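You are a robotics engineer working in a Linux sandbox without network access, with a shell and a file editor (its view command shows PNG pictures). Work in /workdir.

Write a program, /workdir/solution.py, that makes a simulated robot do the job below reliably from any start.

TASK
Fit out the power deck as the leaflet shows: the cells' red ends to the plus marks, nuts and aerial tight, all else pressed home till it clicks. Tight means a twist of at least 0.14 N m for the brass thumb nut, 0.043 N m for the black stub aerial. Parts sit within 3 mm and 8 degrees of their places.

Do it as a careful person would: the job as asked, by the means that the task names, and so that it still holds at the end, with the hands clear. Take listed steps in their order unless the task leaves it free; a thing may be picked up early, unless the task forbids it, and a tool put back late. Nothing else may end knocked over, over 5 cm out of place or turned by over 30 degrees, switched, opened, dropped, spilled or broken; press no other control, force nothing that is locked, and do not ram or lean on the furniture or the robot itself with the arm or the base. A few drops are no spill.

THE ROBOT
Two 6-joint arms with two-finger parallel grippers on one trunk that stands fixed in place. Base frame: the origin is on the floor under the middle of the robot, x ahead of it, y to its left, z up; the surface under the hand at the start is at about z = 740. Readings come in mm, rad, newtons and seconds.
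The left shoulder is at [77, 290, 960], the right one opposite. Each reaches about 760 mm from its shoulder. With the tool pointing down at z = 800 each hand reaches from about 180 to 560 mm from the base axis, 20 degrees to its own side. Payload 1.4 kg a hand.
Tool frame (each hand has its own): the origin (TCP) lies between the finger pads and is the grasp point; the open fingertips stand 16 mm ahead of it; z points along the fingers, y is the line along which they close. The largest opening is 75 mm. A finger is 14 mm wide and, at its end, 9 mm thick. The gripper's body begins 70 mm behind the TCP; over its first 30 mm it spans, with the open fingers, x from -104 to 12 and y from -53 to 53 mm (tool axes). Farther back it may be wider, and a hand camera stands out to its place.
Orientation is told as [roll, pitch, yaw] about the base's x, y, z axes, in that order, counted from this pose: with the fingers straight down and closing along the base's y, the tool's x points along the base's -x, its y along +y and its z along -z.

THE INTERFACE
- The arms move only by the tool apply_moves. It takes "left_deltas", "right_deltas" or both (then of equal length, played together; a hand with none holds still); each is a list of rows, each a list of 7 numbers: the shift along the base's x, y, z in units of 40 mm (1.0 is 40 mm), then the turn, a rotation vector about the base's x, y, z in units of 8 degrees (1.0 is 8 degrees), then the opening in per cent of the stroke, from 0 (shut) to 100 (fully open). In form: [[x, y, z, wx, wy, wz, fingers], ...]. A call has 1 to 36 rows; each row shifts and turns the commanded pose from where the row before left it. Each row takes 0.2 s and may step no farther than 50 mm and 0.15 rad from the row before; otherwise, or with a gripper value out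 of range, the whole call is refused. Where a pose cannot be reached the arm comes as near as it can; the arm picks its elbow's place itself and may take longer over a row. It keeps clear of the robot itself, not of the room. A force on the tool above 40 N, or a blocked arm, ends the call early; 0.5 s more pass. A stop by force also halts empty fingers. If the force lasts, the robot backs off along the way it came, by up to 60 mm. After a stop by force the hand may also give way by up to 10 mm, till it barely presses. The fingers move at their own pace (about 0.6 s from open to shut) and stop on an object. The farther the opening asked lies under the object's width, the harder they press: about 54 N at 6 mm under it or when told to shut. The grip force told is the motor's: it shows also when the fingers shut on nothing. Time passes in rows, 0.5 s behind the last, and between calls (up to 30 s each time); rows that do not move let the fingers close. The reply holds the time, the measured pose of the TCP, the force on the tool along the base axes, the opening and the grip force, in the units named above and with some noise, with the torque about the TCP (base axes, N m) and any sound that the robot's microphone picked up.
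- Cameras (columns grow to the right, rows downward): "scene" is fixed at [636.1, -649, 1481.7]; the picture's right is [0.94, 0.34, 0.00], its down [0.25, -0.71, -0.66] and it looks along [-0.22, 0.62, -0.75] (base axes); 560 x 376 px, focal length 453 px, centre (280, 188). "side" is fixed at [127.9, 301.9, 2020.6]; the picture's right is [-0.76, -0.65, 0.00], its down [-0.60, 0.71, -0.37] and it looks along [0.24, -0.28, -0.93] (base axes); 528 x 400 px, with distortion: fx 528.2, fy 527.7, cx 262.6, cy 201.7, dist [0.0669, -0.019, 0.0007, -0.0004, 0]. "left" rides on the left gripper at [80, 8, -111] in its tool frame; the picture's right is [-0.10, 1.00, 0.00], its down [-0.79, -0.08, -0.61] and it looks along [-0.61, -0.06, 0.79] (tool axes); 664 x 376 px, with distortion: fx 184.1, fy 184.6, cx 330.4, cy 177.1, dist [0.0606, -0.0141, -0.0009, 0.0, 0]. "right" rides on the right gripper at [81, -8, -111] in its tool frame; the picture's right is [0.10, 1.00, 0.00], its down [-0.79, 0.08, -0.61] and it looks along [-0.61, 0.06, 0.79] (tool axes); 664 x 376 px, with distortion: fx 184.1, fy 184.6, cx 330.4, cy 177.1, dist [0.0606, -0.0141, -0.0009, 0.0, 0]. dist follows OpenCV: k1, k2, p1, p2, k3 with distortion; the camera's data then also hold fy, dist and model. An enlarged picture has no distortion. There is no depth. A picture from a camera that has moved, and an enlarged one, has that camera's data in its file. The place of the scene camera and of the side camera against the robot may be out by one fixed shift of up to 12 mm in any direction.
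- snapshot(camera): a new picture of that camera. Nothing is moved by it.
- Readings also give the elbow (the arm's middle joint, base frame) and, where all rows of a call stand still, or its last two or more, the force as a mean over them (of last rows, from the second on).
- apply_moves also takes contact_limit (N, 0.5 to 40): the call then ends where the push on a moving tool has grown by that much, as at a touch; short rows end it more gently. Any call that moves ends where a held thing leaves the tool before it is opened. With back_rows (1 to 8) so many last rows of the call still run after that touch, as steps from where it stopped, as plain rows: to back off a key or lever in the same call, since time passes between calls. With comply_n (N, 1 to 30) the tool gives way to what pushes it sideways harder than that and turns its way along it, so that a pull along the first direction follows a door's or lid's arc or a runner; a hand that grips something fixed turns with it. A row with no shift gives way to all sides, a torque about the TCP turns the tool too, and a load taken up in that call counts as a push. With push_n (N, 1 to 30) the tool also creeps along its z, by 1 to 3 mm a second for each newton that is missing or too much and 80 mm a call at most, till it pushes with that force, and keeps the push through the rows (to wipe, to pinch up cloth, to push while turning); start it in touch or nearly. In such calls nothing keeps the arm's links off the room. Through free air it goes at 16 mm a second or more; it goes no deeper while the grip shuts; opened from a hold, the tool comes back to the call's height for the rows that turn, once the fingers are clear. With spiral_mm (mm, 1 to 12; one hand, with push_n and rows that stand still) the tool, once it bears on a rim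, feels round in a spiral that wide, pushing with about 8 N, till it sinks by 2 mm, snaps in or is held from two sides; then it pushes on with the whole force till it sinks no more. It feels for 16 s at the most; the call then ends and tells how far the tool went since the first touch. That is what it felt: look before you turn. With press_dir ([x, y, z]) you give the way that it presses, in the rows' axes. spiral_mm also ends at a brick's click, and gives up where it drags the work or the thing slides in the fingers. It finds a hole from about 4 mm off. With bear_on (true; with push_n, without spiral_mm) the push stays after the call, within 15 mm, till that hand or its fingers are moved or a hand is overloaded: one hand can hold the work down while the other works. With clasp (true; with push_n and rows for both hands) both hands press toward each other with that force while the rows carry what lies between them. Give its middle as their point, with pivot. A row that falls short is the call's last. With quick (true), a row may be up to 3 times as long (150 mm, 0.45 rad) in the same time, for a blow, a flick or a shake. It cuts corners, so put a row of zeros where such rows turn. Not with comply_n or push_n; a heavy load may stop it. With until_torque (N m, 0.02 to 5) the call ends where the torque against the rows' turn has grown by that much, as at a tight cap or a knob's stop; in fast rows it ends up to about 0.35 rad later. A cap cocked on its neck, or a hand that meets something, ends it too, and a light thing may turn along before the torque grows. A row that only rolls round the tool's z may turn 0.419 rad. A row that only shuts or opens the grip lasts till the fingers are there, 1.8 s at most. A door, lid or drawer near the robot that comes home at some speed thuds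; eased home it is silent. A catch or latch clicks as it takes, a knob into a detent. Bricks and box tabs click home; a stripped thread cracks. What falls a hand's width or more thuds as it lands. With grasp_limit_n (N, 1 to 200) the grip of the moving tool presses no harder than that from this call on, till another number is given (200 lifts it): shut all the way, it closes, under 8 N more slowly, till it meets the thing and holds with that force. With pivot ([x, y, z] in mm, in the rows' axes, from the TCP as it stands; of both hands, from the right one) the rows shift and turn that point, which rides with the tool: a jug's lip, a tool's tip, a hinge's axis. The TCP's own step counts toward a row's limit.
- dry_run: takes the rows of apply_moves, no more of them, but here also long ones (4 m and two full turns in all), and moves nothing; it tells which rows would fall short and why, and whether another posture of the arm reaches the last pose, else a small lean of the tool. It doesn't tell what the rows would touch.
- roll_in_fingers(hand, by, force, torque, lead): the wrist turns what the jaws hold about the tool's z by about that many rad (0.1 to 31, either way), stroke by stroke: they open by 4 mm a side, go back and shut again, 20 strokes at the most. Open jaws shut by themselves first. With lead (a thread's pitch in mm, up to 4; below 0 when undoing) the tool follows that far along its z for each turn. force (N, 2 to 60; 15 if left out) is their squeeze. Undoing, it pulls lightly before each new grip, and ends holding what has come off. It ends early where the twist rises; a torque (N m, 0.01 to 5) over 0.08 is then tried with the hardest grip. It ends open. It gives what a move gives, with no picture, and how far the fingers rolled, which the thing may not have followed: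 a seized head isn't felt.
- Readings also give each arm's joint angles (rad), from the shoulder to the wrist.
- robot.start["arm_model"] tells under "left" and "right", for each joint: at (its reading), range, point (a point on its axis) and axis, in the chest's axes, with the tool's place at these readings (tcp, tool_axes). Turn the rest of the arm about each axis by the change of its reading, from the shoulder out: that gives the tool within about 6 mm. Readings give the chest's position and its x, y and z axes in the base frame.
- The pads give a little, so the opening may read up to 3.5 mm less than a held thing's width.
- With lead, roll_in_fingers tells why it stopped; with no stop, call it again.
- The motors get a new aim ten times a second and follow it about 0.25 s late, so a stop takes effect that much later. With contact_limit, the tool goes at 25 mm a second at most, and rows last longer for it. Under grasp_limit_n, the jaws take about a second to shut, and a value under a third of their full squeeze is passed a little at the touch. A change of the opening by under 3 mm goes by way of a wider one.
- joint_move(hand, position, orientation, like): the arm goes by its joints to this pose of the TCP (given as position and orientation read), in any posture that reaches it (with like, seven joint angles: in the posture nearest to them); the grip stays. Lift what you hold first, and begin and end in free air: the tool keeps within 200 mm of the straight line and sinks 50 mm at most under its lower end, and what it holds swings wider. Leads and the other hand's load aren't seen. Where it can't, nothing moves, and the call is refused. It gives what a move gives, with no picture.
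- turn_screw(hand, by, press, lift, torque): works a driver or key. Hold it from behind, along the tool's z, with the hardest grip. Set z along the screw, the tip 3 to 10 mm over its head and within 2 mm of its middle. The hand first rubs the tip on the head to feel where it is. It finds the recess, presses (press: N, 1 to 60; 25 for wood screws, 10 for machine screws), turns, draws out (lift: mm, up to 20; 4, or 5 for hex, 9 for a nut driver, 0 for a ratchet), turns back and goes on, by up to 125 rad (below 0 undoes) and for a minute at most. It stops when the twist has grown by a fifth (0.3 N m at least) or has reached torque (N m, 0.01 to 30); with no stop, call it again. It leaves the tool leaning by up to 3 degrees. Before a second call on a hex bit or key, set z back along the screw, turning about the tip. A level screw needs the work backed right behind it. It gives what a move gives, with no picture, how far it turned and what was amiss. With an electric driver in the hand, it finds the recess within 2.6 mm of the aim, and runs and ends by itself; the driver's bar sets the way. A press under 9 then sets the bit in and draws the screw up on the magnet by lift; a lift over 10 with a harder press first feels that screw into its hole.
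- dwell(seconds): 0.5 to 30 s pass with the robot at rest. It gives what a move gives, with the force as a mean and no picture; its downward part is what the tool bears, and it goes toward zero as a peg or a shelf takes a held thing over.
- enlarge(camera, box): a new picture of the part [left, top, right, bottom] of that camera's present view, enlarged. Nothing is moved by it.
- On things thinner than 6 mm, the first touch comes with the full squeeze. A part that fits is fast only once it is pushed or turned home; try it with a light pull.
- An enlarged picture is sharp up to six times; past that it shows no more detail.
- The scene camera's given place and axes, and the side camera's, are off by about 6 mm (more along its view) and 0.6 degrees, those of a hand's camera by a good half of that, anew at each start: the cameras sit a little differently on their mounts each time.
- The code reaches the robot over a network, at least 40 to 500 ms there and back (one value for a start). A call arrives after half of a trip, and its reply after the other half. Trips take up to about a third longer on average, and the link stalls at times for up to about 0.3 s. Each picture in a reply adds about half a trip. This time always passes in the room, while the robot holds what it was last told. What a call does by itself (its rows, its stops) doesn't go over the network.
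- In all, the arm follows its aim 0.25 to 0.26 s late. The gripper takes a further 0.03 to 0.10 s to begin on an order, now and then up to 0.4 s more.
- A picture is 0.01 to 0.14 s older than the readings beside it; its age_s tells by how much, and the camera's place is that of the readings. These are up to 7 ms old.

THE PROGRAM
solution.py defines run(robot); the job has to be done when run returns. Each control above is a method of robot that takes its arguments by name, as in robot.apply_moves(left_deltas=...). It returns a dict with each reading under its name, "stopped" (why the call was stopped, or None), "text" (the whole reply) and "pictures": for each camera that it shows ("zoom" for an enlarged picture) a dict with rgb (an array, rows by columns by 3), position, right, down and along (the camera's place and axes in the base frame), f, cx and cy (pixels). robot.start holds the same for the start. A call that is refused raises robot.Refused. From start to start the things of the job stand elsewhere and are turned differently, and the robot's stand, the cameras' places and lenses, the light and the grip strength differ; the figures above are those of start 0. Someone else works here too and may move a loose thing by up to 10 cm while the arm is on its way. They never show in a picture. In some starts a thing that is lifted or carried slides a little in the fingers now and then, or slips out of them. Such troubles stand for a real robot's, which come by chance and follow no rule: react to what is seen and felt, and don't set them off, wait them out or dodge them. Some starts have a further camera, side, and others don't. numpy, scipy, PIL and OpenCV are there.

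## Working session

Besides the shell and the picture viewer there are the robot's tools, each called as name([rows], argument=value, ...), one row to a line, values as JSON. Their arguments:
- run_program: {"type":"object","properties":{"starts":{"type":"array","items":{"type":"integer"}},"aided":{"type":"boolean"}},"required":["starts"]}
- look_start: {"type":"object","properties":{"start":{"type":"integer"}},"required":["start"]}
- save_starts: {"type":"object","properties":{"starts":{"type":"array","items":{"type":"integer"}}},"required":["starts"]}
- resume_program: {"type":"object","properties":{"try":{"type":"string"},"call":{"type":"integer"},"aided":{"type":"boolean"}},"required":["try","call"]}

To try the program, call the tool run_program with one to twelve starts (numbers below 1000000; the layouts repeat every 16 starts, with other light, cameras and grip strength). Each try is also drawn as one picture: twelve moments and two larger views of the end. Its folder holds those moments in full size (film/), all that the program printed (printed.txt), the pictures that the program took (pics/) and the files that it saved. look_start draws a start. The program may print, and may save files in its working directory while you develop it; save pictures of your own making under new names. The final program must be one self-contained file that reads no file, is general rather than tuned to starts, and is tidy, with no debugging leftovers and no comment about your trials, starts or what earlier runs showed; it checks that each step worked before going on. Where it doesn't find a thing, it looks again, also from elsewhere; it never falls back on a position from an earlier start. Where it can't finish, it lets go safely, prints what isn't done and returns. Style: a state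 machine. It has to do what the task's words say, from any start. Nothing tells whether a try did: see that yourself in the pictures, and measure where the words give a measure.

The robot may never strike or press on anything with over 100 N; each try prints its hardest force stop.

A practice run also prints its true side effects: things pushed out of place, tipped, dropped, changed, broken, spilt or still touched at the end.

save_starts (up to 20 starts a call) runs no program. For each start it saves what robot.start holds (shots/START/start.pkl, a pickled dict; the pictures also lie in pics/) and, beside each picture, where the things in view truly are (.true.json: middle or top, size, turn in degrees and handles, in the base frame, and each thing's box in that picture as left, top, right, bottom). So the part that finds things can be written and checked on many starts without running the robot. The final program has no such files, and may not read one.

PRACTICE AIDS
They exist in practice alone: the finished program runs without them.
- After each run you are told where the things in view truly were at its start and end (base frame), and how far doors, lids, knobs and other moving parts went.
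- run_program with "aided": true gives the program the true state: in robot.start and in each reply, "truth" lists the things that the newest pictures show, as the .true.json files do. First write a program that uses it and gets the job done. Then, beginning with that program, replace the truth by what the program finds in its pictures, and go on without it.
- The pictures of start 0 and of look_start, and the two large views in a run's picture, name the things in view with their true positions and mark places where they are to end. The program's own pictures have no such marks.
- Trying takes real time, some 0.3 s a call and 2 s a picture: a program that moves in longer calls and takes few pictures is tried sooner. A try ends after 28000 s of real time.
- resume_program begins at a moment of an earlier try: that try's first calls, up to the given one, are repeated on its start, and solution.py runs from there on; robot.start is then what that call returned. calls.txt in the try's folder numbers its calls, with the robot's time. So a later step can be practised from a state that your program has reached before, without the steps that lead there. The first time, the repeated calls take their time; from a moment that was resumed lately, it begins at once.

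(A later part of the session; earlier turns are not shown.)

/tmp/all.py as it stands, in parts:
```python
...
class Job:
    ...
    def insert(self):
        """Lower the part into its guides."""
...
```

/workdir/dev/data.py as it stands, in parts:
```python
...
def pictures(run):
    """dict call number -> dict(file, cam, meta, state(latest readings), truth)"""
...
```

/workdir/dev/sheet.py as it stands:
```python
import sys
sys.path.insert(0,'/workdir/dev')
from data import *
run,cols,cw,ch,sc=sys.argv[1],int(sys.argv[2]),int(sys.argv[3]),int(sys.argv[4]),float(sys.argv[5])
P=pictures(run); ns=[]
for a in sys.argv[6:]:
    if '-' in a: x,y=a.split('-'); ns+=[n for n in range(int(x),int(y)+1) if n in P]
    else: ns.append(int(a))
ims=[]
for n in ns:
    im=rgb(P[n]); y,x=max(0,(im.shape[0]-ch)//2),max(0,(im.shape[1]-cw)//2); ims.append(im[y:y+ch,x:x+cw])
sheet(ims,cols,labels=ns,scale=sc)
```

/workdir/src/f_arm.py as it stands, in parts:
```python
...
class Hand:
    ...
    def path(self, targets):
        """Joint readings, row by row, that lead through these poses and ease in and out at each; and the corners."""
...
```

```bash
cd /workdir && grep -n "def sheet" -A14 dev/data.py; OPENBLAS_NUM_THREADS=1 python3 dev/sheet.py 026_start676 3 2000 2000 0.7 734 744 752 759 869 875 880 1000 1012 1052 1056 2>&1 | tail -3; python3 - <<'E'
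import sys; sys.path.insert(0,'/workdir/dev')
from data import *
print(sorted(k for k in pictures('026_start676') if 730<k<1075))
print(sorted(k for k in pictures('026_start761') if 668<k<830))
E
```

```text
22:def sheet(ims,cols,out='/workdir/pics/m.png',labels=None,scale=1):
23-    if scale!=1: ims=[cv2.resize(i,None,fx=scale,fy=scale,interpolation=cv2.INTER_AREA if scale<1 else cv2.INTER_CUBIC) for i in ims]
24-    h=max(i.shape[0] for i in ims); w=max(i.shape[1] for i in ims)
25-    W=np.zeros((h*((len(ims)+cols-1)//cols),w*cols,3),np.uint8)
26-    for k,i in enumerate(ims):
27-        y,x=(k//cols)*h,(k%cols)*w; W[y:y+i.shape[0],x:x+i.shape[1]]=i
28-        if labels: cv2.putText(W,str(labels[k]),(x+2,y+12),0,0.42,(255,255,0),1,cv2.LINE_AA)
29-    cv2.imwrite(out,W[:,:,::-1])
30-def kept(run,tag=None):
31-    out=[]
32-    with open(f'/workdir/runs/{run}/keep.pkl','rb') as f:
33-        while True:
34-            try: out.append(pickle.load(f))
35-            except EOFError: break
36-    return [(n,d) for n,t,d in out if tag in (None,t)]
    im=rgb(P[n]); y,x=max(0,(im.shape[0]-ch)//2),max(0,(im.shape[1]-cw)//2); ims.append(im[y:y+ch,x:x+cw])
           ~^^^
KeyError: 869
[732, 734, 744, 748, 752, 759, 761, 764, 769, 771, 774, 778, 782, 787, 789, 793, 797, 800, 806, 808, 810, 816, 818, 822, 829, 831, 834, 840, 842, 846, 852, 854, 857, 865, 867, 877, 880, 886, 888, 892, 895, 901, 903, 907, 911, 916, 918, 922, 924, 929, 931, 934, 940, 942, 944, 947, 953, 955, 958, 962, 966, 971, 973, 977, 983, 985, 988, 996, 998, 1009, 1012, 1017, 1019, 1021, 1027, 1029, 1031, 1037, 1039, 1041, 1056, 1058, 1071]
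[670, 672, 681, 683, 686, 700, 702, 704, 706, 708, 710, 712, 723, 725, 727, 729, 731, 733, 735, 737, 739, 741, 743, 745, 747, 749, 751, 753, 755, 757, 759, 761, 763, 766, 768, 771, 774, 776, 778, 781, 783, 785, 787, 789, 801, 805, 807, 818, 826, 829]
```

```bash
cd /workdir && export OPENBLAS_NUM_THREADS=1; python3 dev/sheet.py 026_start676 3 2000 2000 0.8 732 734 744 752 759 867 880 1012 1056 && cp pics/m.png pics/m1.png; python3 dev/sheet.py 026_start761 3 2000 2000 0.8 670 672 681 683 686 700 710 712 733 && cp pics/m.png pics/m2.png
```

```text
(no output)
```

View /workdir/pics/m1.png

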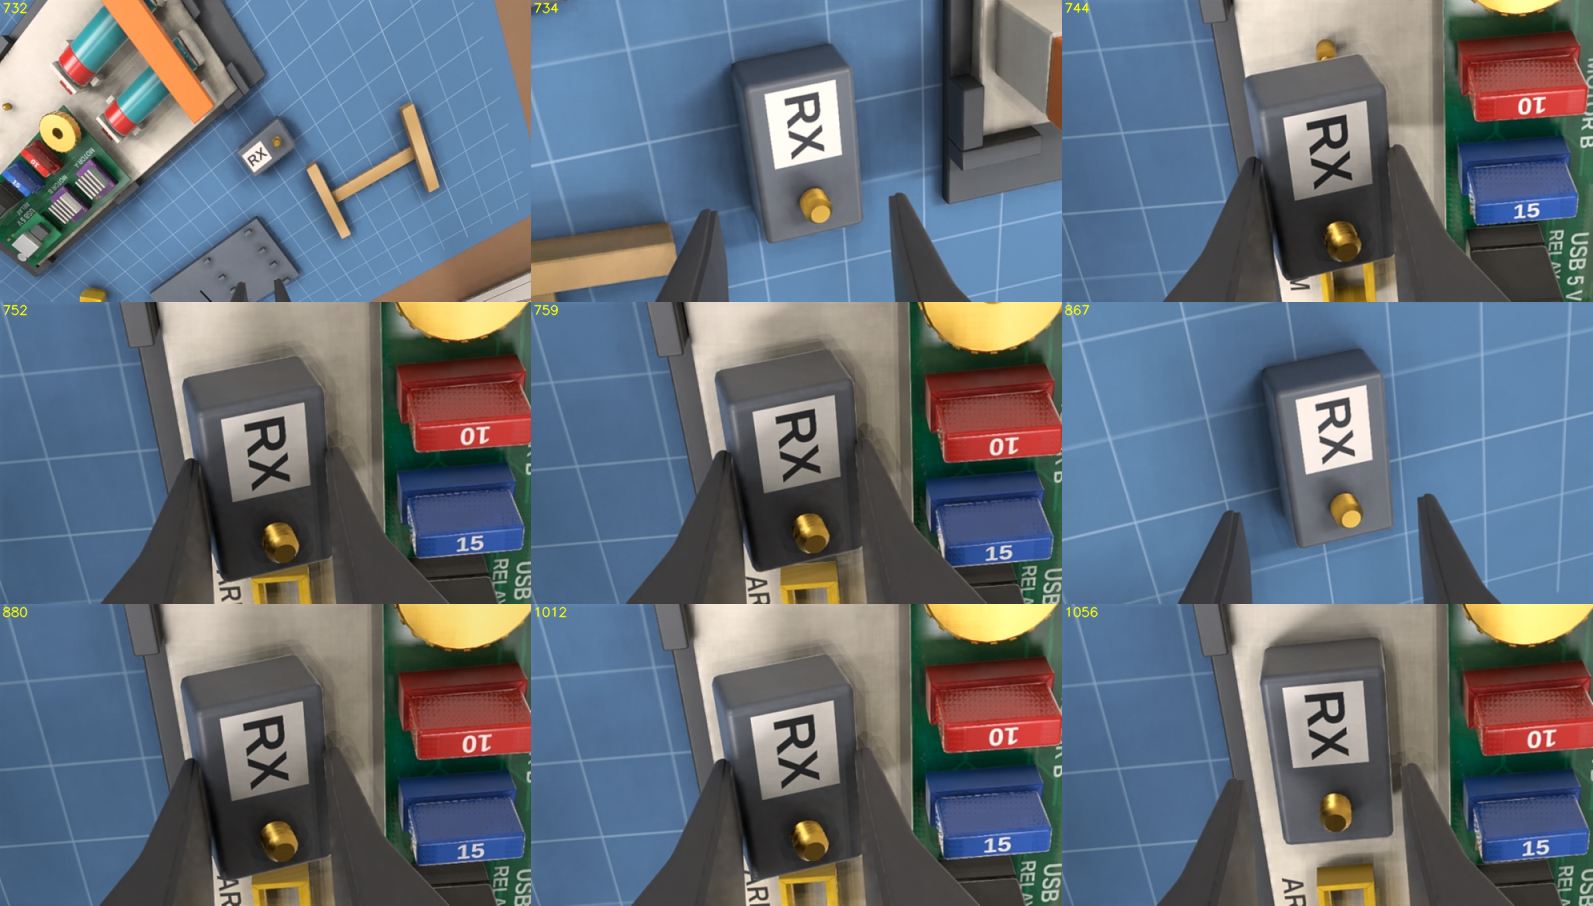

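View /workdir/pics/m2.png

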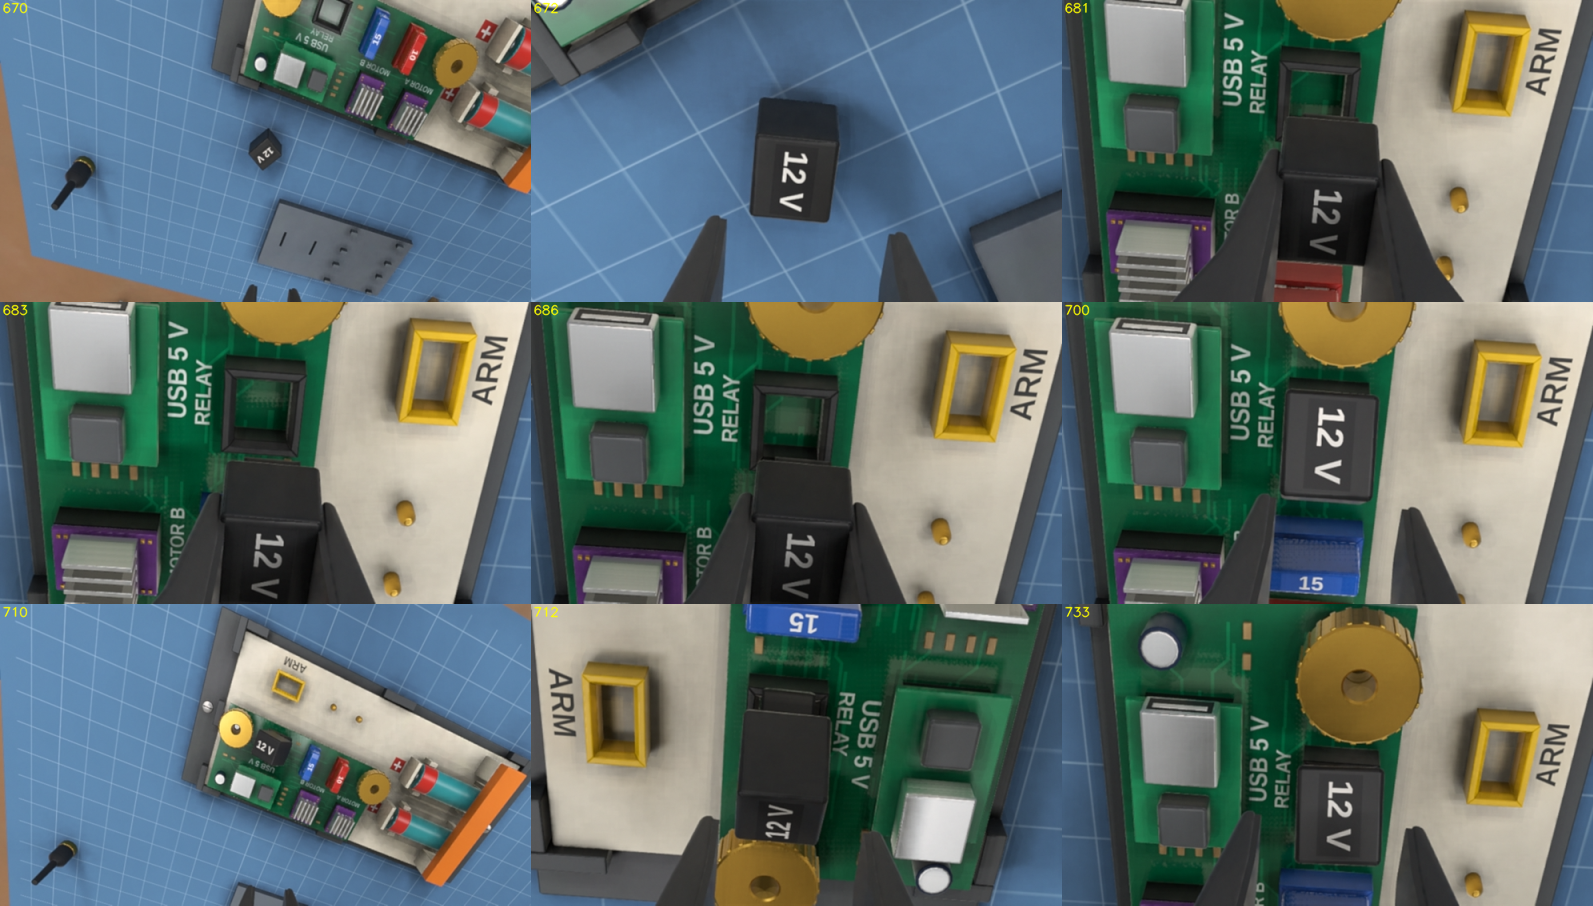

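```bash
cd /workdir && cat src/j_plan.py
```

```text
# ---------------------------------------------------------------------------
# Planning: which hand takes a part, and how; and where it is put down on the way, if it must be
# ---------------------------------------------------------------------------

RELEASE_PLAY = 2.5
STANDOFF = pose([0, 0, -34])
SLANTS = np.radians([(3.75 * k, lean) for k in range(-48, 48) for lean in ((0,) if k % 2 else (0, -8, 8, -15, 15))
                     if k % 2 == 0 or 8 < abs(k) < 16])


class Grasp:
    """The tool's pose in a part's frame as the fingers close, and once the part has settled between them.

    A `rough` one will hold the part, but there is no telling just how.
    """

    def __init__(self, tool, held, width, opening, tilt, cost, rough=False):
        self.tool, self.held, self.width, self.opening = tool, held, width, opening
        self.tilt, self.cost, self.rough = tilt, cost, rough

    def fits(self, gap, strictly):
        """Whether the fingers, shut to this gap, can have hold of the part as meant. Their pads give a little."""
        if self.rough:
            return 3 < gap < self.opening - 3
        is_square = np.allclose(self.tool, self.held)
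        return (-2.7 if strictly else -4.5) < gap - self.width < (0.2 if strictly and is_square else 2.5)


def place_pads(kind, pinch, turn, opening, up):
    """Where the tool, turned so, best lies on a pinch, and the cost of that."""
    axis, middle, size = pinch
    grid = np.insert(np.mgrid[-3:4, -3:4].reshape(2, -1).T / 7, axis, 0, axis=1) * size
    half = np.eye(3)[axis] * size / 2 * (kind is not CELL)
    faces = np.array([grid + half, grid - half]) @ turn
    xs, zs = np.arange(-9, 9.1, 1.5), np.arange(2, 20, 0.5)
    offsets = np.stack(np.meshgrid(xs, 0, zs, indexing='ij'), -1).reshape(-1, 3)
    covered = (np.abs(faces[..., 0] + xs[:, None, None, None]) < 7) & (faces[..., 2] + zs[:, None, None] < 16)
    covered = covered.reshape(-1, *faces.shape[:2])
    face = size.prod() / size[axis]
    share = np.minimum(1, covered.mean(2).min(1) * face / min(face, 120))
    off_middle = np.linalg.norm(covered.sum(1) @ grid[:, :2] / np.maximum(covered.sum((1, 2)), 1)[:, None], axis=1)
    places = middle - offsets @ turn.T
    tips = np.vstack([solid.rings.reshape(-1, 3) for solid in gripper(opening).solids[:4]]) @ turn.T
    spare = places @ up + (tips @ up).min() - kind.lowest(pose(turn=np.array([up] * 3)))
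    if turn[2, 2] < 0:
        spare = np.minimum(spare, places[:, 2] + tips[:16, 2].min() - kind.floor)
    costs = 3 * (1 - share) ** 2 + 0.03 * off_middle ** 2 + 0.15 * np.maximum(0, 2.5 - spare) + 0.002 * (offsets[:, 0] ** 2 + 16 - offsets[:, 2])
    costs[(spare < 0.7) | (share < 0.15)] = np.inf
    return places[costs.argmin()], costs.min()


@functools.lru_cache(None)
def grasps(kind, up):
    """The ways to grip a part whose own axes have `up` pointing away from the table."""
    up, found = unit(up), []
    for rank, pinch in enumerate(kind.pinches):
        axis, middle, size = pinch
        for sign, (tilt, lean) in itertools.product((1, -1), SLANTS):
            closing = sign * np.eye(3)[axis]
            square = rot(closing * tilt) @ np.c_[np.cross(closing, [0, 0, -1]), closing, [0, 0, -1]]
            turn = square @ rot_x(lean)
            if turn[:, 2] @ up > -0.5 or abs(turn[:, 1] @ up) > 0.4 or (lean and not kind.fold):
                continue
            for play, penalty in ((5.5, 0), (3, 0.5)):
                opening = round(size[axis] * math.cos(lean) + size[2] * abs(math.sin(lean)) + 2 * play)
                place, cost = place_pads(kind, pinch, turn, opening, up)
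                tool = pose(place, turn)
                if cost < math.inf and gripper(opening).distance(apply(inv(tool), kind.shape.cloud[::2])).min() > 0.2:
                    held = pose(middle + square @ turn.T @ (place - middle), square)
                    cost += penalty + 0.2 * rank + (lean / ((14 if kind is CELL else 8) * DEG)) ** 2
                    found.append(Grasp(tool, held, size[axis], opening, abs(tilt), cost))
    return sorted(found, key=lambda grasp: grasp.cost)


def grasps_at(kind, where):
    """Every (grasp, pose of the part) for a part that lies so; a round part may be thought of as turned."""
    poses = [where @ symmetry for symmetry in kind.symmetries[:12]] if not kind.fold else [where]
    return [(grasp, other) for other in poses for grasp in grasps(kind, tuple(np.round(other[2, :3] * 25).astype(int)))]


def rough_grasps_at(kind, where):
    """The same for grips that only serve to shift the part: at any heading, and anywhere along it."""
    points, found = apply(where, kind.shape.cloud), []
    foot, top = points[:, 2].min(), points[:, 2].max()
    offsets = [offset for offset in range(-36, 37, 12) if abs(offset) < kind.radius - 10]
    for yaw, tilt, offset in itertools.product(np.radians(range(0, 360, 15)), np.radians([0, 15, -15, 30, -30, 45]), offsets):
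        turn = rot_z(yaw) @ rot_y(-tilt) @ TOOL_DOWN
        tool = pose(apply(where, kind.middle) + rot_z(yaw) @ [offset, 0, 0] - 13 * turn[:, 2], turn)
        tool[2, 3] += foot + max(1.2, 0.2 * (top - foot)) - apply(tool, gripper(20).corners)[:, 2].min()
        x, y, z = apply(inv(tool), points).T
        y, wider = (y[(np.abs(x) < half) & (z < 16)] for half in (7, 12))
        if len(y) < 8 or not 5 < np.ptp(y) < 60 or np.ptp(wider) > np.ptp(y) + 8:
            continue
        tool, skew = inv(where) @ tool @ pose([0, (y.min() + y.max()) / 2, 0]), math.acos(min(1, np.abs(turn[:, 1] @ where[:3, :3]).max()))
        for play, penalty in ((5.5, 0), (3, 0.5)):
            opening = round(np.ptp(y) + 2 * play)
            if gripper(opening).distance(apply(inv(tool), kind.shape.cloud[::2])).min() > 0.2:
                cost = 1.5 + penalty + (tilt / (40 * DEG)) ** 2 + (skew / (35 * DEG)) ** 2 + (offset / 30) ** 2
                found.append((Grasp(tool, tool, np.ptp(y), opening, abs(tilt), cost, rough=True), where))
    return found


def table_cost(tool, opening, table=TABLE_Z):
    """How awkward a pose of the tool is on account of the table alone."""
    corners = gripper(opening).corners
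    heights = apply(tool, corners)[:, 2] - table
    body = heights[corners[:, 2] < -20].min()
    return 2 * max(0, 1 - body / 15) ** 2 if body > 3 and heights.min() > -3 else math.inf


@functools.lru_cache(4096)
def releasing(kind, posture, grasp):
    """The cost and the pose of letting a part go so that it ends in a posture. It may lean, if it will fall that way."""
    rest = min((posture.rest @ symmetry for symmetry in kind.symmetries), key=lambda rest: (rest @ grasp.held)[2, 2])
    axis = unit(np.cross((rest @ grasp.held)[:3, 2], DOWN) + 1e-9)
    points = (kind.shape.corners - kind.centre_of_mass) @ rest[:3, :3].T
    depth = -points[:, 2].min()
    tipping = math.atan2((points[points[:, 2] < 0.7 - depth] @ np.cross(DOWN, axis)).max(), depth)
    options = []
    for lean in np.linspace(0, max(0, tipping - 12 * DEG), 4):
        where = pose(turn=rot(axis * lean)) @ rest
        where[2, 3] -= kind.lowest(where)
        drop = max(0, 0.5 - apply(where @ grasp.held, gripper(round(grasp.width)).corners)[:, 2].min())
        where[2, 3] += drop
        tool = where @ grasp.held
        cost = (lean / (30 * DEG)) ** 2 + (drop / 2.5) ** 2 + 3 * (1 + tool[2, 2]) + table_cost(tool, grasp.opening, 0)
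        options.append((cost if drop < 7 else math.inf, where))
    return min(options, key=lambda option: option[0])


def hinge(tool):
    """The point of a fuse about which it turns between the pads, for this pose of the tool in its frame."""
    face = np.array([(x, 0, z) for x in np.linspace(-2.5, 2.5, 6) for z in np.linspace(7.9, 19.4, 12)])
    x, _, z = apply(inv(tool), face).T
    return np.average(face, axis=0, weights=((np.abs(x) < 7) & (z < 16)) + 1e-3) + [0, 0, 1]


def slant_of(tool):
    """By how much the fingers lean across a fuse: positive where they point to its +x."""
    return math.atan2(tool[0, 2], -tool[2, 2])


def pivoted(tool, by):
    """The tool's pose in a fuse's frame once that has turned so far toward the fingers' line."""
    return turned_about(hinge(tool), rot_y(by * np.sign(slant_of(tool)))) @ tool


class Stroke:
    """A push of a fuse's blades against a wall. It leans by `lean` as they touch, and swings about their tips."""

    def __init__(self, wall, lean, tool):
        self.wall, self.lean = wall, lean
        self.angle = min(abs(slant_of(tool)), lean)
        facing = wall @ pose(turn=rot_z(0 if slant_of(tool) > 0 else math.pi))
        self.tools = [facing @ pose(turn=rot_y((lean - by) * np.sign(slant_of(tool)))) @ pivoted(tool, by)
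                      for by in np.linspace(0, self.angle, 7)]
        self.after = pivoted(tool, self.angle)


class Move:
    """One hand takes a part, thought of as lying at `start`, and brings it to `goal`: a seat or a place on the table.

    A fuse may need a `stroke` on the way. On the table, the part is to end in the posture with the number `rank`.
    """

    def __init__(self, cost, hand=None, grasp=None, start=None, goal=None, seat=None, stroke=None, rank=None):
        self.cost, self.hand, self.grasp, self.start = cost, hand, grasp, start
        self.goal, self.seat, self.stroke, self.rank = goal, seat, stroke, rank


class Planner:
    """Weighs the ways to bring a thing to one of some seats.

    `mishaps` are (hand, tool pose) that did not work out, and `puts` the ranks of the postures that the part has been
    put down in so far. The fingers keep `least_room` mm from what is known.
    """

    STAGING = 3.0

    def __init__(self, bench, hands, thing, seats, mishaps, puts, least_room):
        self.bench, self.hands, self.thing, self.kind, self.seats = bench, hands, thing, thing.kind, seats
        self.mishaps, self.puts, self.least_room = mishaps, puts, least_room
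        self.obstacles, self.known_costs = bench.obstacles(without=thing), {}

    def cost(self, hand, tool, opening, shut=None):
        """How awkward it is to have the tool at this pose, and to close it to `shut` there."""
        key = hand, opening, np.round(tool * 50).astype(int).tobytes()
        if key not in self.known_costs:
            self.known_costs[key] = math.inf
            cost = table_cost(tool, opening)
            margin = min(hand.model.margin(tool), 0.3) if cost < math.inf else -1
            if margin > 0.04 and hand.model.margin(shifted(tool, [0, 0, 35])) > 0.02:
                known, unknown = self.obstacles.clearance(gripper(opening), tool, 12)
                if shut and known < 6:
                    known = min(known, self.obstacles.clearance(gripper(round(shut)), tool, 12)[0])
                if known > self.least_room:
                    cost += 2 * max(0, 1 - margin / 0.25) ** 2 + 3 * max(0, 1 - known / 4) ** 2 + 3 * (1 - unknown / 12) ** 2
                    cost += sum(2.5 * math.exp(-apart(tool, other) / 40) for whose, other in self.mishaps if whose is hand)
                    self.known_costs[key] = cost
        return self.known_costs[key]

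    def stroke(self, hand, tool):
        """The cost of standing up a fuse that is held so, and the best stroke to begin with."""
        best = math.inf, None
        for lean in np.radians([25, 15, 35, 45]):
            model = Stroke(np.eye(4), lean, tool)
            extra = 1 + (lean / (55 * DEG)) ** 2 + 1.5 * (slant_of(model.after) / (14 * DEG)) ** 2
            for wall in WALLS:
                cost, wall = extra + 0.3 * (wall[2, 3] + 3), self.bench.deck @ wall
                for tool_there in model.tools[::3]:
                    cost += 0.5 * self.cost(hand, wall @ tool_there, 18) if cost < best[0] else 0
                if cost < best[0] and hand.model.margin(shifted(wall @ model.tools[-1], -12 * wall[:3, 0])) > 0.02:
                    best = cost, Stroke(wall, lean, tool)
        return best

    def entering(self, hand, held, width):
        """The best move that seats a part held so."""
        tilt, opening, best = math.acos(np.clip(-held[2, 2], -1, 1)), round(width + 2 * RELEASE_PLAY), Move(math.inf)
        if tilt < (25 if self.kind in FUSES else 60 if self.kind.fold else 7) * DEG:
            for seat, symmetry in itertools.product(self.seats, self.kind.symmetries):
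                goal = self.bench.goal(seat) @ symmetry
                cost = (tilt / (25 * DEG)) ** 2 + self.cost(hand, goal @ held, opening) + self.strain(hand, goal @ held, seat)
                if cost < best.cost:
                    best = Move(cost, goal=goal, seat=seat)
        return best

    def seating(self, hand, grasp):
        """The best move that seats a part held so, with a stroke on the way if that is better."""
        best = self.entering(hand, grasp.held, grasp.width)
        if self.kind in FUSES and 8 * DEG < grasp.tilt < 95 * DEG:
            upright = self.entering(hand, pivoted(grasp.held, abs(slant_of(grasp.held))), grasp.width)
            if upright.cost + 1 < best.cost:
                cost, upright.stroke = self.stroke(hand, grasp.held)
                upright.cost += cost
                best = min(best, upright, key=lambda move: move.cost)
        return best

    def strain(self, hand, tool, seat):
        """A part that is screwed on wants the wrist near the middle of its range, and room to turn it."""
        if not self.kind.thread:
            return 0.0
        if min(hand.model.margin(shifted(tool, by)) for by in (0, self.bench.beside(seat) + [0, 0, 30])) < 0.02:
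            return math.inf
        cramped = sum(hand.model.margin(tool @ pose(turn=rot_z(roll))) < 0.1 for roll in (-1.5, -0.8, 0.8, 1.5))
        return 0.3 * hand.model.joints(tool, np.zeros(6))[5] ** 2 + 0.6 * cramped

    def picks(self, ways=grasps_at):
        """Every way to take up the part, cheapest first. The camera should have the part in sight on the way."""
        moves = [Move(grasp.cost + self.cost(hand, start @ grasp.tool, grasp.opening, grasp.width), hand, grasp, start)
                 for grasp, start in ways(self.kind, self.thing.pose) for hand in self.hands]
        moves = [move for move in moves if move.cost < math.inf]
        corners = apply(self.thing.pose, self.kind.shape.corners)
        for move in moves:
            eye = (move.start @ move.grasp.tool @ STANDOFF @ move.hand.model.mount)[:3, 3]
            move.cost += 4 * self.bench.hidden_share(self.thing, eye) ** 2 + 8 * move.hand.model.beam_hides(corners, eye).mean()
        return sorted(moves, key=lambda move: move.cost)

    def direct(self, picks):
        """The best move that takes the part straight to a seat."""
        best = Move(math.inf)
        for pick in picks:
            if pick.cost >= best.cost:
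                break
            end = self.seating(pick.hand, pick.grasp)
            if pick.cost + end.cost < best.cost:
                best = Move(pick.cost + end.cost, pick.hand, pick.grasp, pick.start, end.goal, end.seat, end.stroke)
        return best

    def free_spots(self):
        """Poses on the mat, spread round the deck, where there is room to put the part down; and how cramped each is."""
        bench = self.bench
        mat = ndimage.binary_closing(bench.mat, iterations=4)
        taken = (bench.ceiling > 0) | (~mat & (mat.sum() > 1500))
        cells = np.round(apply(inv(bench.deck), self.obstacles.known)[:, :2] / bench.STEP).astype(int) + bench.MIDDLE
        taken[tuple(np.clip(cells, 0, np.array(taken.shape) - 1).T)] = True
        room = ndimage.distance_transform_edt(~ndimage.binary_closing(ndimage.binary_opening(taken, np.ones((2, 2))))) * bench.STEP
        room -= norm(np.ptp(apply(self.thing.pose, self.kind.shape.corners), axis=0)[:2]) / 2
        worth = np.minimum(room, 40) - 0.08 * np.linalg.norm(bench.places - bench.deck[:3, 3], axis=2)
        worth[(room < 6) | (bench.places[..., 0] < 230)] = -np.inf
        spots = []
        while len(spots) < 14 and worth.max() > -np.inf:
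            best = np.unravel_index(worth.argmax(), worth.shape)
            spots.append((bench.places[best], max(0, 1 - room[best] / 25)))
            worth[np.linalg.norm(bench.places - bench.places[best], axis=2) < 55] = -np.inf
        return [(pose(spot, rot_z(k * math.pi / 6)), cramped) for spot, cramped in spots for k in range(12)]

    def putting(self, pick, goal):
        """How awkward it is to let go of the part at this pose."""
        return self.cost(pick.hand, goal @ pick.grasp.held, round(pick.grasp.width + 2 * RELEASE_PLAY) + 2)

    def finishing(self):
        """The least cost of seating the part once it lies in its proper posture."""
        best = math.inf
        for (grasp, _), hand in itertools.product(grasps_at(self.kind, self.kind.at_rest.rest), self.hands):
            if grasp.cost < best:
                best = min(best, grasp.cost + self.seating(hand, grasp).cost)
        return best

    def onward(self, hand, grasp, posture):
        """The cost from a grip on a part that lay so: of seating it or, roughly, of turning it further first."""
        kind = self.kind
        turns = [self.STAGING + releasing(kind, other, grasp)[0] + 3.5 + self.finishing + 7 * kind.turns_left(other)
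                 for other in kind.postures if kind.turns_left(other) < kind.turns_left(posture) - 0.2]
        return min([self.seating(hand, grasp).cost, *turns])

    def staged(self, picks, rank, best):
        """The first move of the best plan that puts the part down in a posture and grips it anew, if that beats `best`."""
        posture, firsts = self.kind.postures[rank], {}
        base = self.STAGING + len(self.puts) + 2.5 * self.puts.count(rank)
        for pick in (pick for pick in picks if base + pick.cost < best.cost):
            firsts.setdefault((pick.hand, np.round(pick.grasp.held[:3, :3], 2).tobytes()), pick)
        firsts = [(base + pick.cost + cost, pick, where) for pick in firsts.values()
                  for cost, where in [releasing(self.kind, posture, pick.grasp)]]
        firsts = sorted((first for first in firsts if first[0] < best.cost), key=lambda first: first[0])[:60]
        onward = functools.cache(lambda hand, grasp: grasp.cost + self.onward(hand, grasp, posture))
        seconds = [(onward(hand, grasp), hand, grasp, start)
                   for grasp, start in grasps_at(self.kind, posture.rest) if firsts and grasp.cost < 3.5 for hand in self.hands]
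        seconds = sorted((second for second in seconds if second[0] < math.inf), key=lambda second: second[0])[:60]
        for place, cramped in self.free_spots if seconds else ():
            then = math.inf
            for cost, hand, grasp, start in seconds:
                if cost >= then or firsts[0][0] + cramped + cost >= best.cost:
                    break
                then = min(then, cost + self.cost(hand, place @ start @ grasp.tool, grasp.opening))
            for cost, pick, where in firsts:
                if cost + cramped + then >= best.cost:
                    break
                cost += cramped + then + self.putting(pick, place @ where)
                if cost < best.cost:
                    best = Move(cost, pick.hand, pick.grasp, pick.start, place @ where, rank=rank)
        return best

    def by_table(self, picks, best):
        """The same for any posture that is no worse than the present one."""
        kind = self.kind
        for rank in np.argsort([kind.turns_left(posture) for posture in kind.postures]):
            if kind.turns_left(kind.postures[rank]) < kind.turns_left(self.thing.posture) + 0.2:
                best = self.staged(picks, rank, best)
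        return best

    def fetching(self):
        """The first move of the best plan for a part that lies loose. If all are awkward, rough grips count too."""
        picks = self.picks()
        best = self.by_table(picks, self.direct(picks))
        return self.by_table(self.picks(rough_grasps_at), best) if best.cost > 7 + len(self.puts) else best

    def carrying_on(self, pick):
        """The best move for a part that is in the hand already: to a seat, unless a new grip is much better."""
        best = self.direct([pick])
        best.cost -= self.STAGING
        return self.staged([pick], 0, best)

    def riddance(self, pick):
        """A move that only puts the part down somewhere free, as near to one of its postures as can be."""
        kind, best = self.kind, Move(math.inf)
        hanging = kind.posture(TOOL_DOWN @ pick.grasp.held[:3, :3].T)
        for rank, posture in enumerate([*kind.postures, hanging]):
            effort, where = releasing(kind, posture, pick.grasp)
            effort += 10 if posture is hanging else 3 * kind.turns_left(posture)
            for place, cramped in self.free_spots:
                cost = effort + cramped + (self.putting(pick, place @ where) if effort + cramped < best.cost else 0)
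                if cost < best.cost:
                    best = Move(cost, pick.hand, pick.grasp, pick.start, place @ where, rank=rank)
        return best
```

```bash
cd /workdir && cat dev/rp.py; cat dev/ra.py; sed -n 1,22p dev/data.py; grep -n "RELAY\b\|RECEIVER\b" src/e_kit.py; grep -n "^RELAY" -A6 src/e_kit.py;  grep -n "^RECEIVER" -A8 src/e_kit.py
```

```text
# replay an observation: rp.py run:call ... -> pics/m.png
exec(open('/workdir/dev/st.py').read()); import os
def read_log(run,L={}):
    if run not in L:
        L[run]=[]
        with open(f'/workdir/runs/{run}/log.pkl','rb') as f:
            while True:
                try: L[run].append(pickle.load(f))
                except EOFError: break
    return L[run]
def ready(run,call):
    s=[s for s in states(run) if s[0]<call][-1]; job=_load(None,s[3])[0]; L=read_log(run)
    for n,name,kw,r,dt in L[s[0]+1:call]:
        if name=='apply_moves':
            h=[h for h in job.hands if h.side+'_deltas' in kw][0]; h.note(r)
    h=[h for h in job.hands if h.side==L[call][2]['camera']][0]; p=picture_at(run,call,h.balance); h.look=lambda *a:p
    return job,h,p
if __name__=='__main__':
    ims=[]
    for a in sys.argv[1:]:
        run,call=a.split(':'); job,h,p=ready(run,int(call)); b=job.bench
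        v=b.view(h,None,0); post=[(k,q) for k,q in job.postures if b.loose_count(k)]
        ms=[Match(v,t) for t in v.candidates(post)]
        for m in ms: m.rate(v.explained); print('  ',m.thing.kind.name,apply(inv(b.deck),m.thing.middle).round(),'score %.2f agree %.2f like %.2f q %.2f'%(m.fit.score,m.agreement,m.likeness,m.thing.quality),m.fit.count,'support %.0f'%m.fit.support)
        ims.append(overlay(p,[(m.thing.kind.shape,m.fit.pose) for m in ms if m.thing.quality>.3],None,1))
        ims[-1][v.mat&(np.indices(v.mat.shape).sum(0)%8==0)]=255
    cv2.imwrite('/workdir/pics/m.png',np.vstack([np.hstack((ims+[ims[0]*0])[i:i+2]) for i in range(0,len(ims),2)])[:,:,::-1])
# replay Job.approach at its close picture: ra.py run:call ... -> pics/m.png
exec(open('/workdir/dev/rp.py').read().split("if __name__")[0]); ims=[]
for a in sys.argv[1:]:
    run,call=a.split(':'); job,h,p=ready(run,int(call)); job.travel=lambda *a:None; job.part.tumbled=True
    up=job.thing.pose[2,:3].copy(); print('--',a,job.thing.kind.name); nxt=job.approach(); print('  ->',nxt.__name__,up,job.thing.pose[2,:3])
    ims.append(cv2.resize(overlay(p,[(job.thing.kind.shape,inv(h.camera)@job.thing.pose)],None,1),None,fx=.6,fy=.6,interpolation=cv2.INTER_AREA))
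cv2.imwrite('/workdir/pics/m.png',np.vstack([np.hstack((ims+[ims[0]*0]*3)[i:i+4]) for i in range(0,len(ims),4)])[:,:,::-1])
import pickle,glob,re,json,cv2,numpy as np
def calls(run):
    out=[]
    with open(f'/workdir/runs/{run}/log.pkl','rb') as f:
        while True:
            try: out.append(pickle.load(f))
            except EOFError: break
    return out
def pictures(run):
    """dict call number -> dict(file, cam, meta, state(latest readings), truth)"""
    cs=calls(run); files=sorted((f for f in glob.glob(f'/workdir/runs/{run}/pics/*.png')),key=lambda f:(int(re.search(r'/(\d+)_[a-z]+.png',f).group(1)),f))
    start=[f for f in files if '/000_' in f]; files=[f for f in files if '/000_' not in f]
    n=sum(1 for c in cs[1:] if c[3]['pictures']); files=files[len(files)-n:] if len(files)>n else files
    out={}; state={}; i=0
    for n,name,kw,r,dt in cs:
        if 'left_position' in r: state=r
        if n>0 and r['pictures'] and i<len(files):
            (c,m),=r['pictures'].items()
            out[n]=dict(file=files[i],cam=kw.get('camera'),meta=m,state=state,truth=r.get('truth'),n=n,run=run); i+=1
    return out
def rgb(p): return cv2.imread(p['file'])[:,:,::-1].copy()
def sheet(ims,cols,out='/workdir/pics/m.png',labels=None,scale=1):
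228:RELAY = Kind('relay', relay_solids(), 2, [(axis, (0, 0, 16), (17.8, 15.8, 17)) for axis in (X, Y)], 8)
232:RECEIVER = Kind('receiver', receiver_solids(), 1, [(Y, (0, 0, 8.5), (16, 21.8, 11)), (X, (0, 0, 8.5), (35.7, 16, 11))], 3, 5.7,
237:BRICKS = CLAMP, RECEIVER    # much alike from every side
240:BOARD_SEAT, RECEIVER_SEAT = Seat(BOARD, (46, 19, 8)), Seat(RECEIVER, (30, -33, 0))
247:            Seat(RELAY, (22, -17, 1.7), BOARD_SEAT)],
228:RELAY = Kind('relay', relay_solids(), 2, [(axis, (0, 0, 16), (17.8, 15.8, 17)) for axis in (X, Y)], 8)
229-FUSES = RED_FUSE, BLUE_FUSE = [
230-    Kind(name, fuse_solids(colour), 2, [(Y, (0, 0, 13.7), (5.4, 18.9, 12.4))], 4, lying=rot_y(90 * DEG))
231-    for name, colour in (('red fuse', RED), ('blue fuse', BLUE))]
232-RECEIVER = Kind('receiver', receiver_solids(), 1, [(Y, (0, 0, 8.5), (16, 21.8, 11)), (X, (0, 0, 8.5), (35.7, 16, 11))], 3, 5.7,
233-                button=(-11, 0, 15))
234-LINK = Kind('arming link', link_solids(), 2, [(axis, (0, 0, 14), (19.1, 12, 12)) for axis in (Y, X)], 7.5)
232:RECEIVER = Kind('receiver', receiver_solids(), 1, [(Y, (0, 0, 8.5), (16, 21.8, 11)), (X, (0, 0, 8.5), (35.7, 16, 11))], 3, 5.7,
233-                button=(-11, 0, 15))
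234-LINK = Kind('arming link', link_solids(), 2, [(axis, (0, 0, 14), (19.1, 12, 12)) for axis in (Y, X)], 7.5)
235-AERIAL = Kind('aerial', aerial_solids(), 0, [(Y, (0, 0, 17), (4, 13.8, 11))], 10.5, 5, 3.8,
236-              thread=Thread(13.8, 14.5, 8, 38, 0.043))
237-BRICKS = CLAMP, RECEIVER    # much alike from every side
238-
239-# The leaflet, step by step
240-BOARD_SEAT, RECEIVER_SEAT = Seat(BOARD, (46, 19, 8)), Seat(RECEIVER, (30, -33, 0))
```

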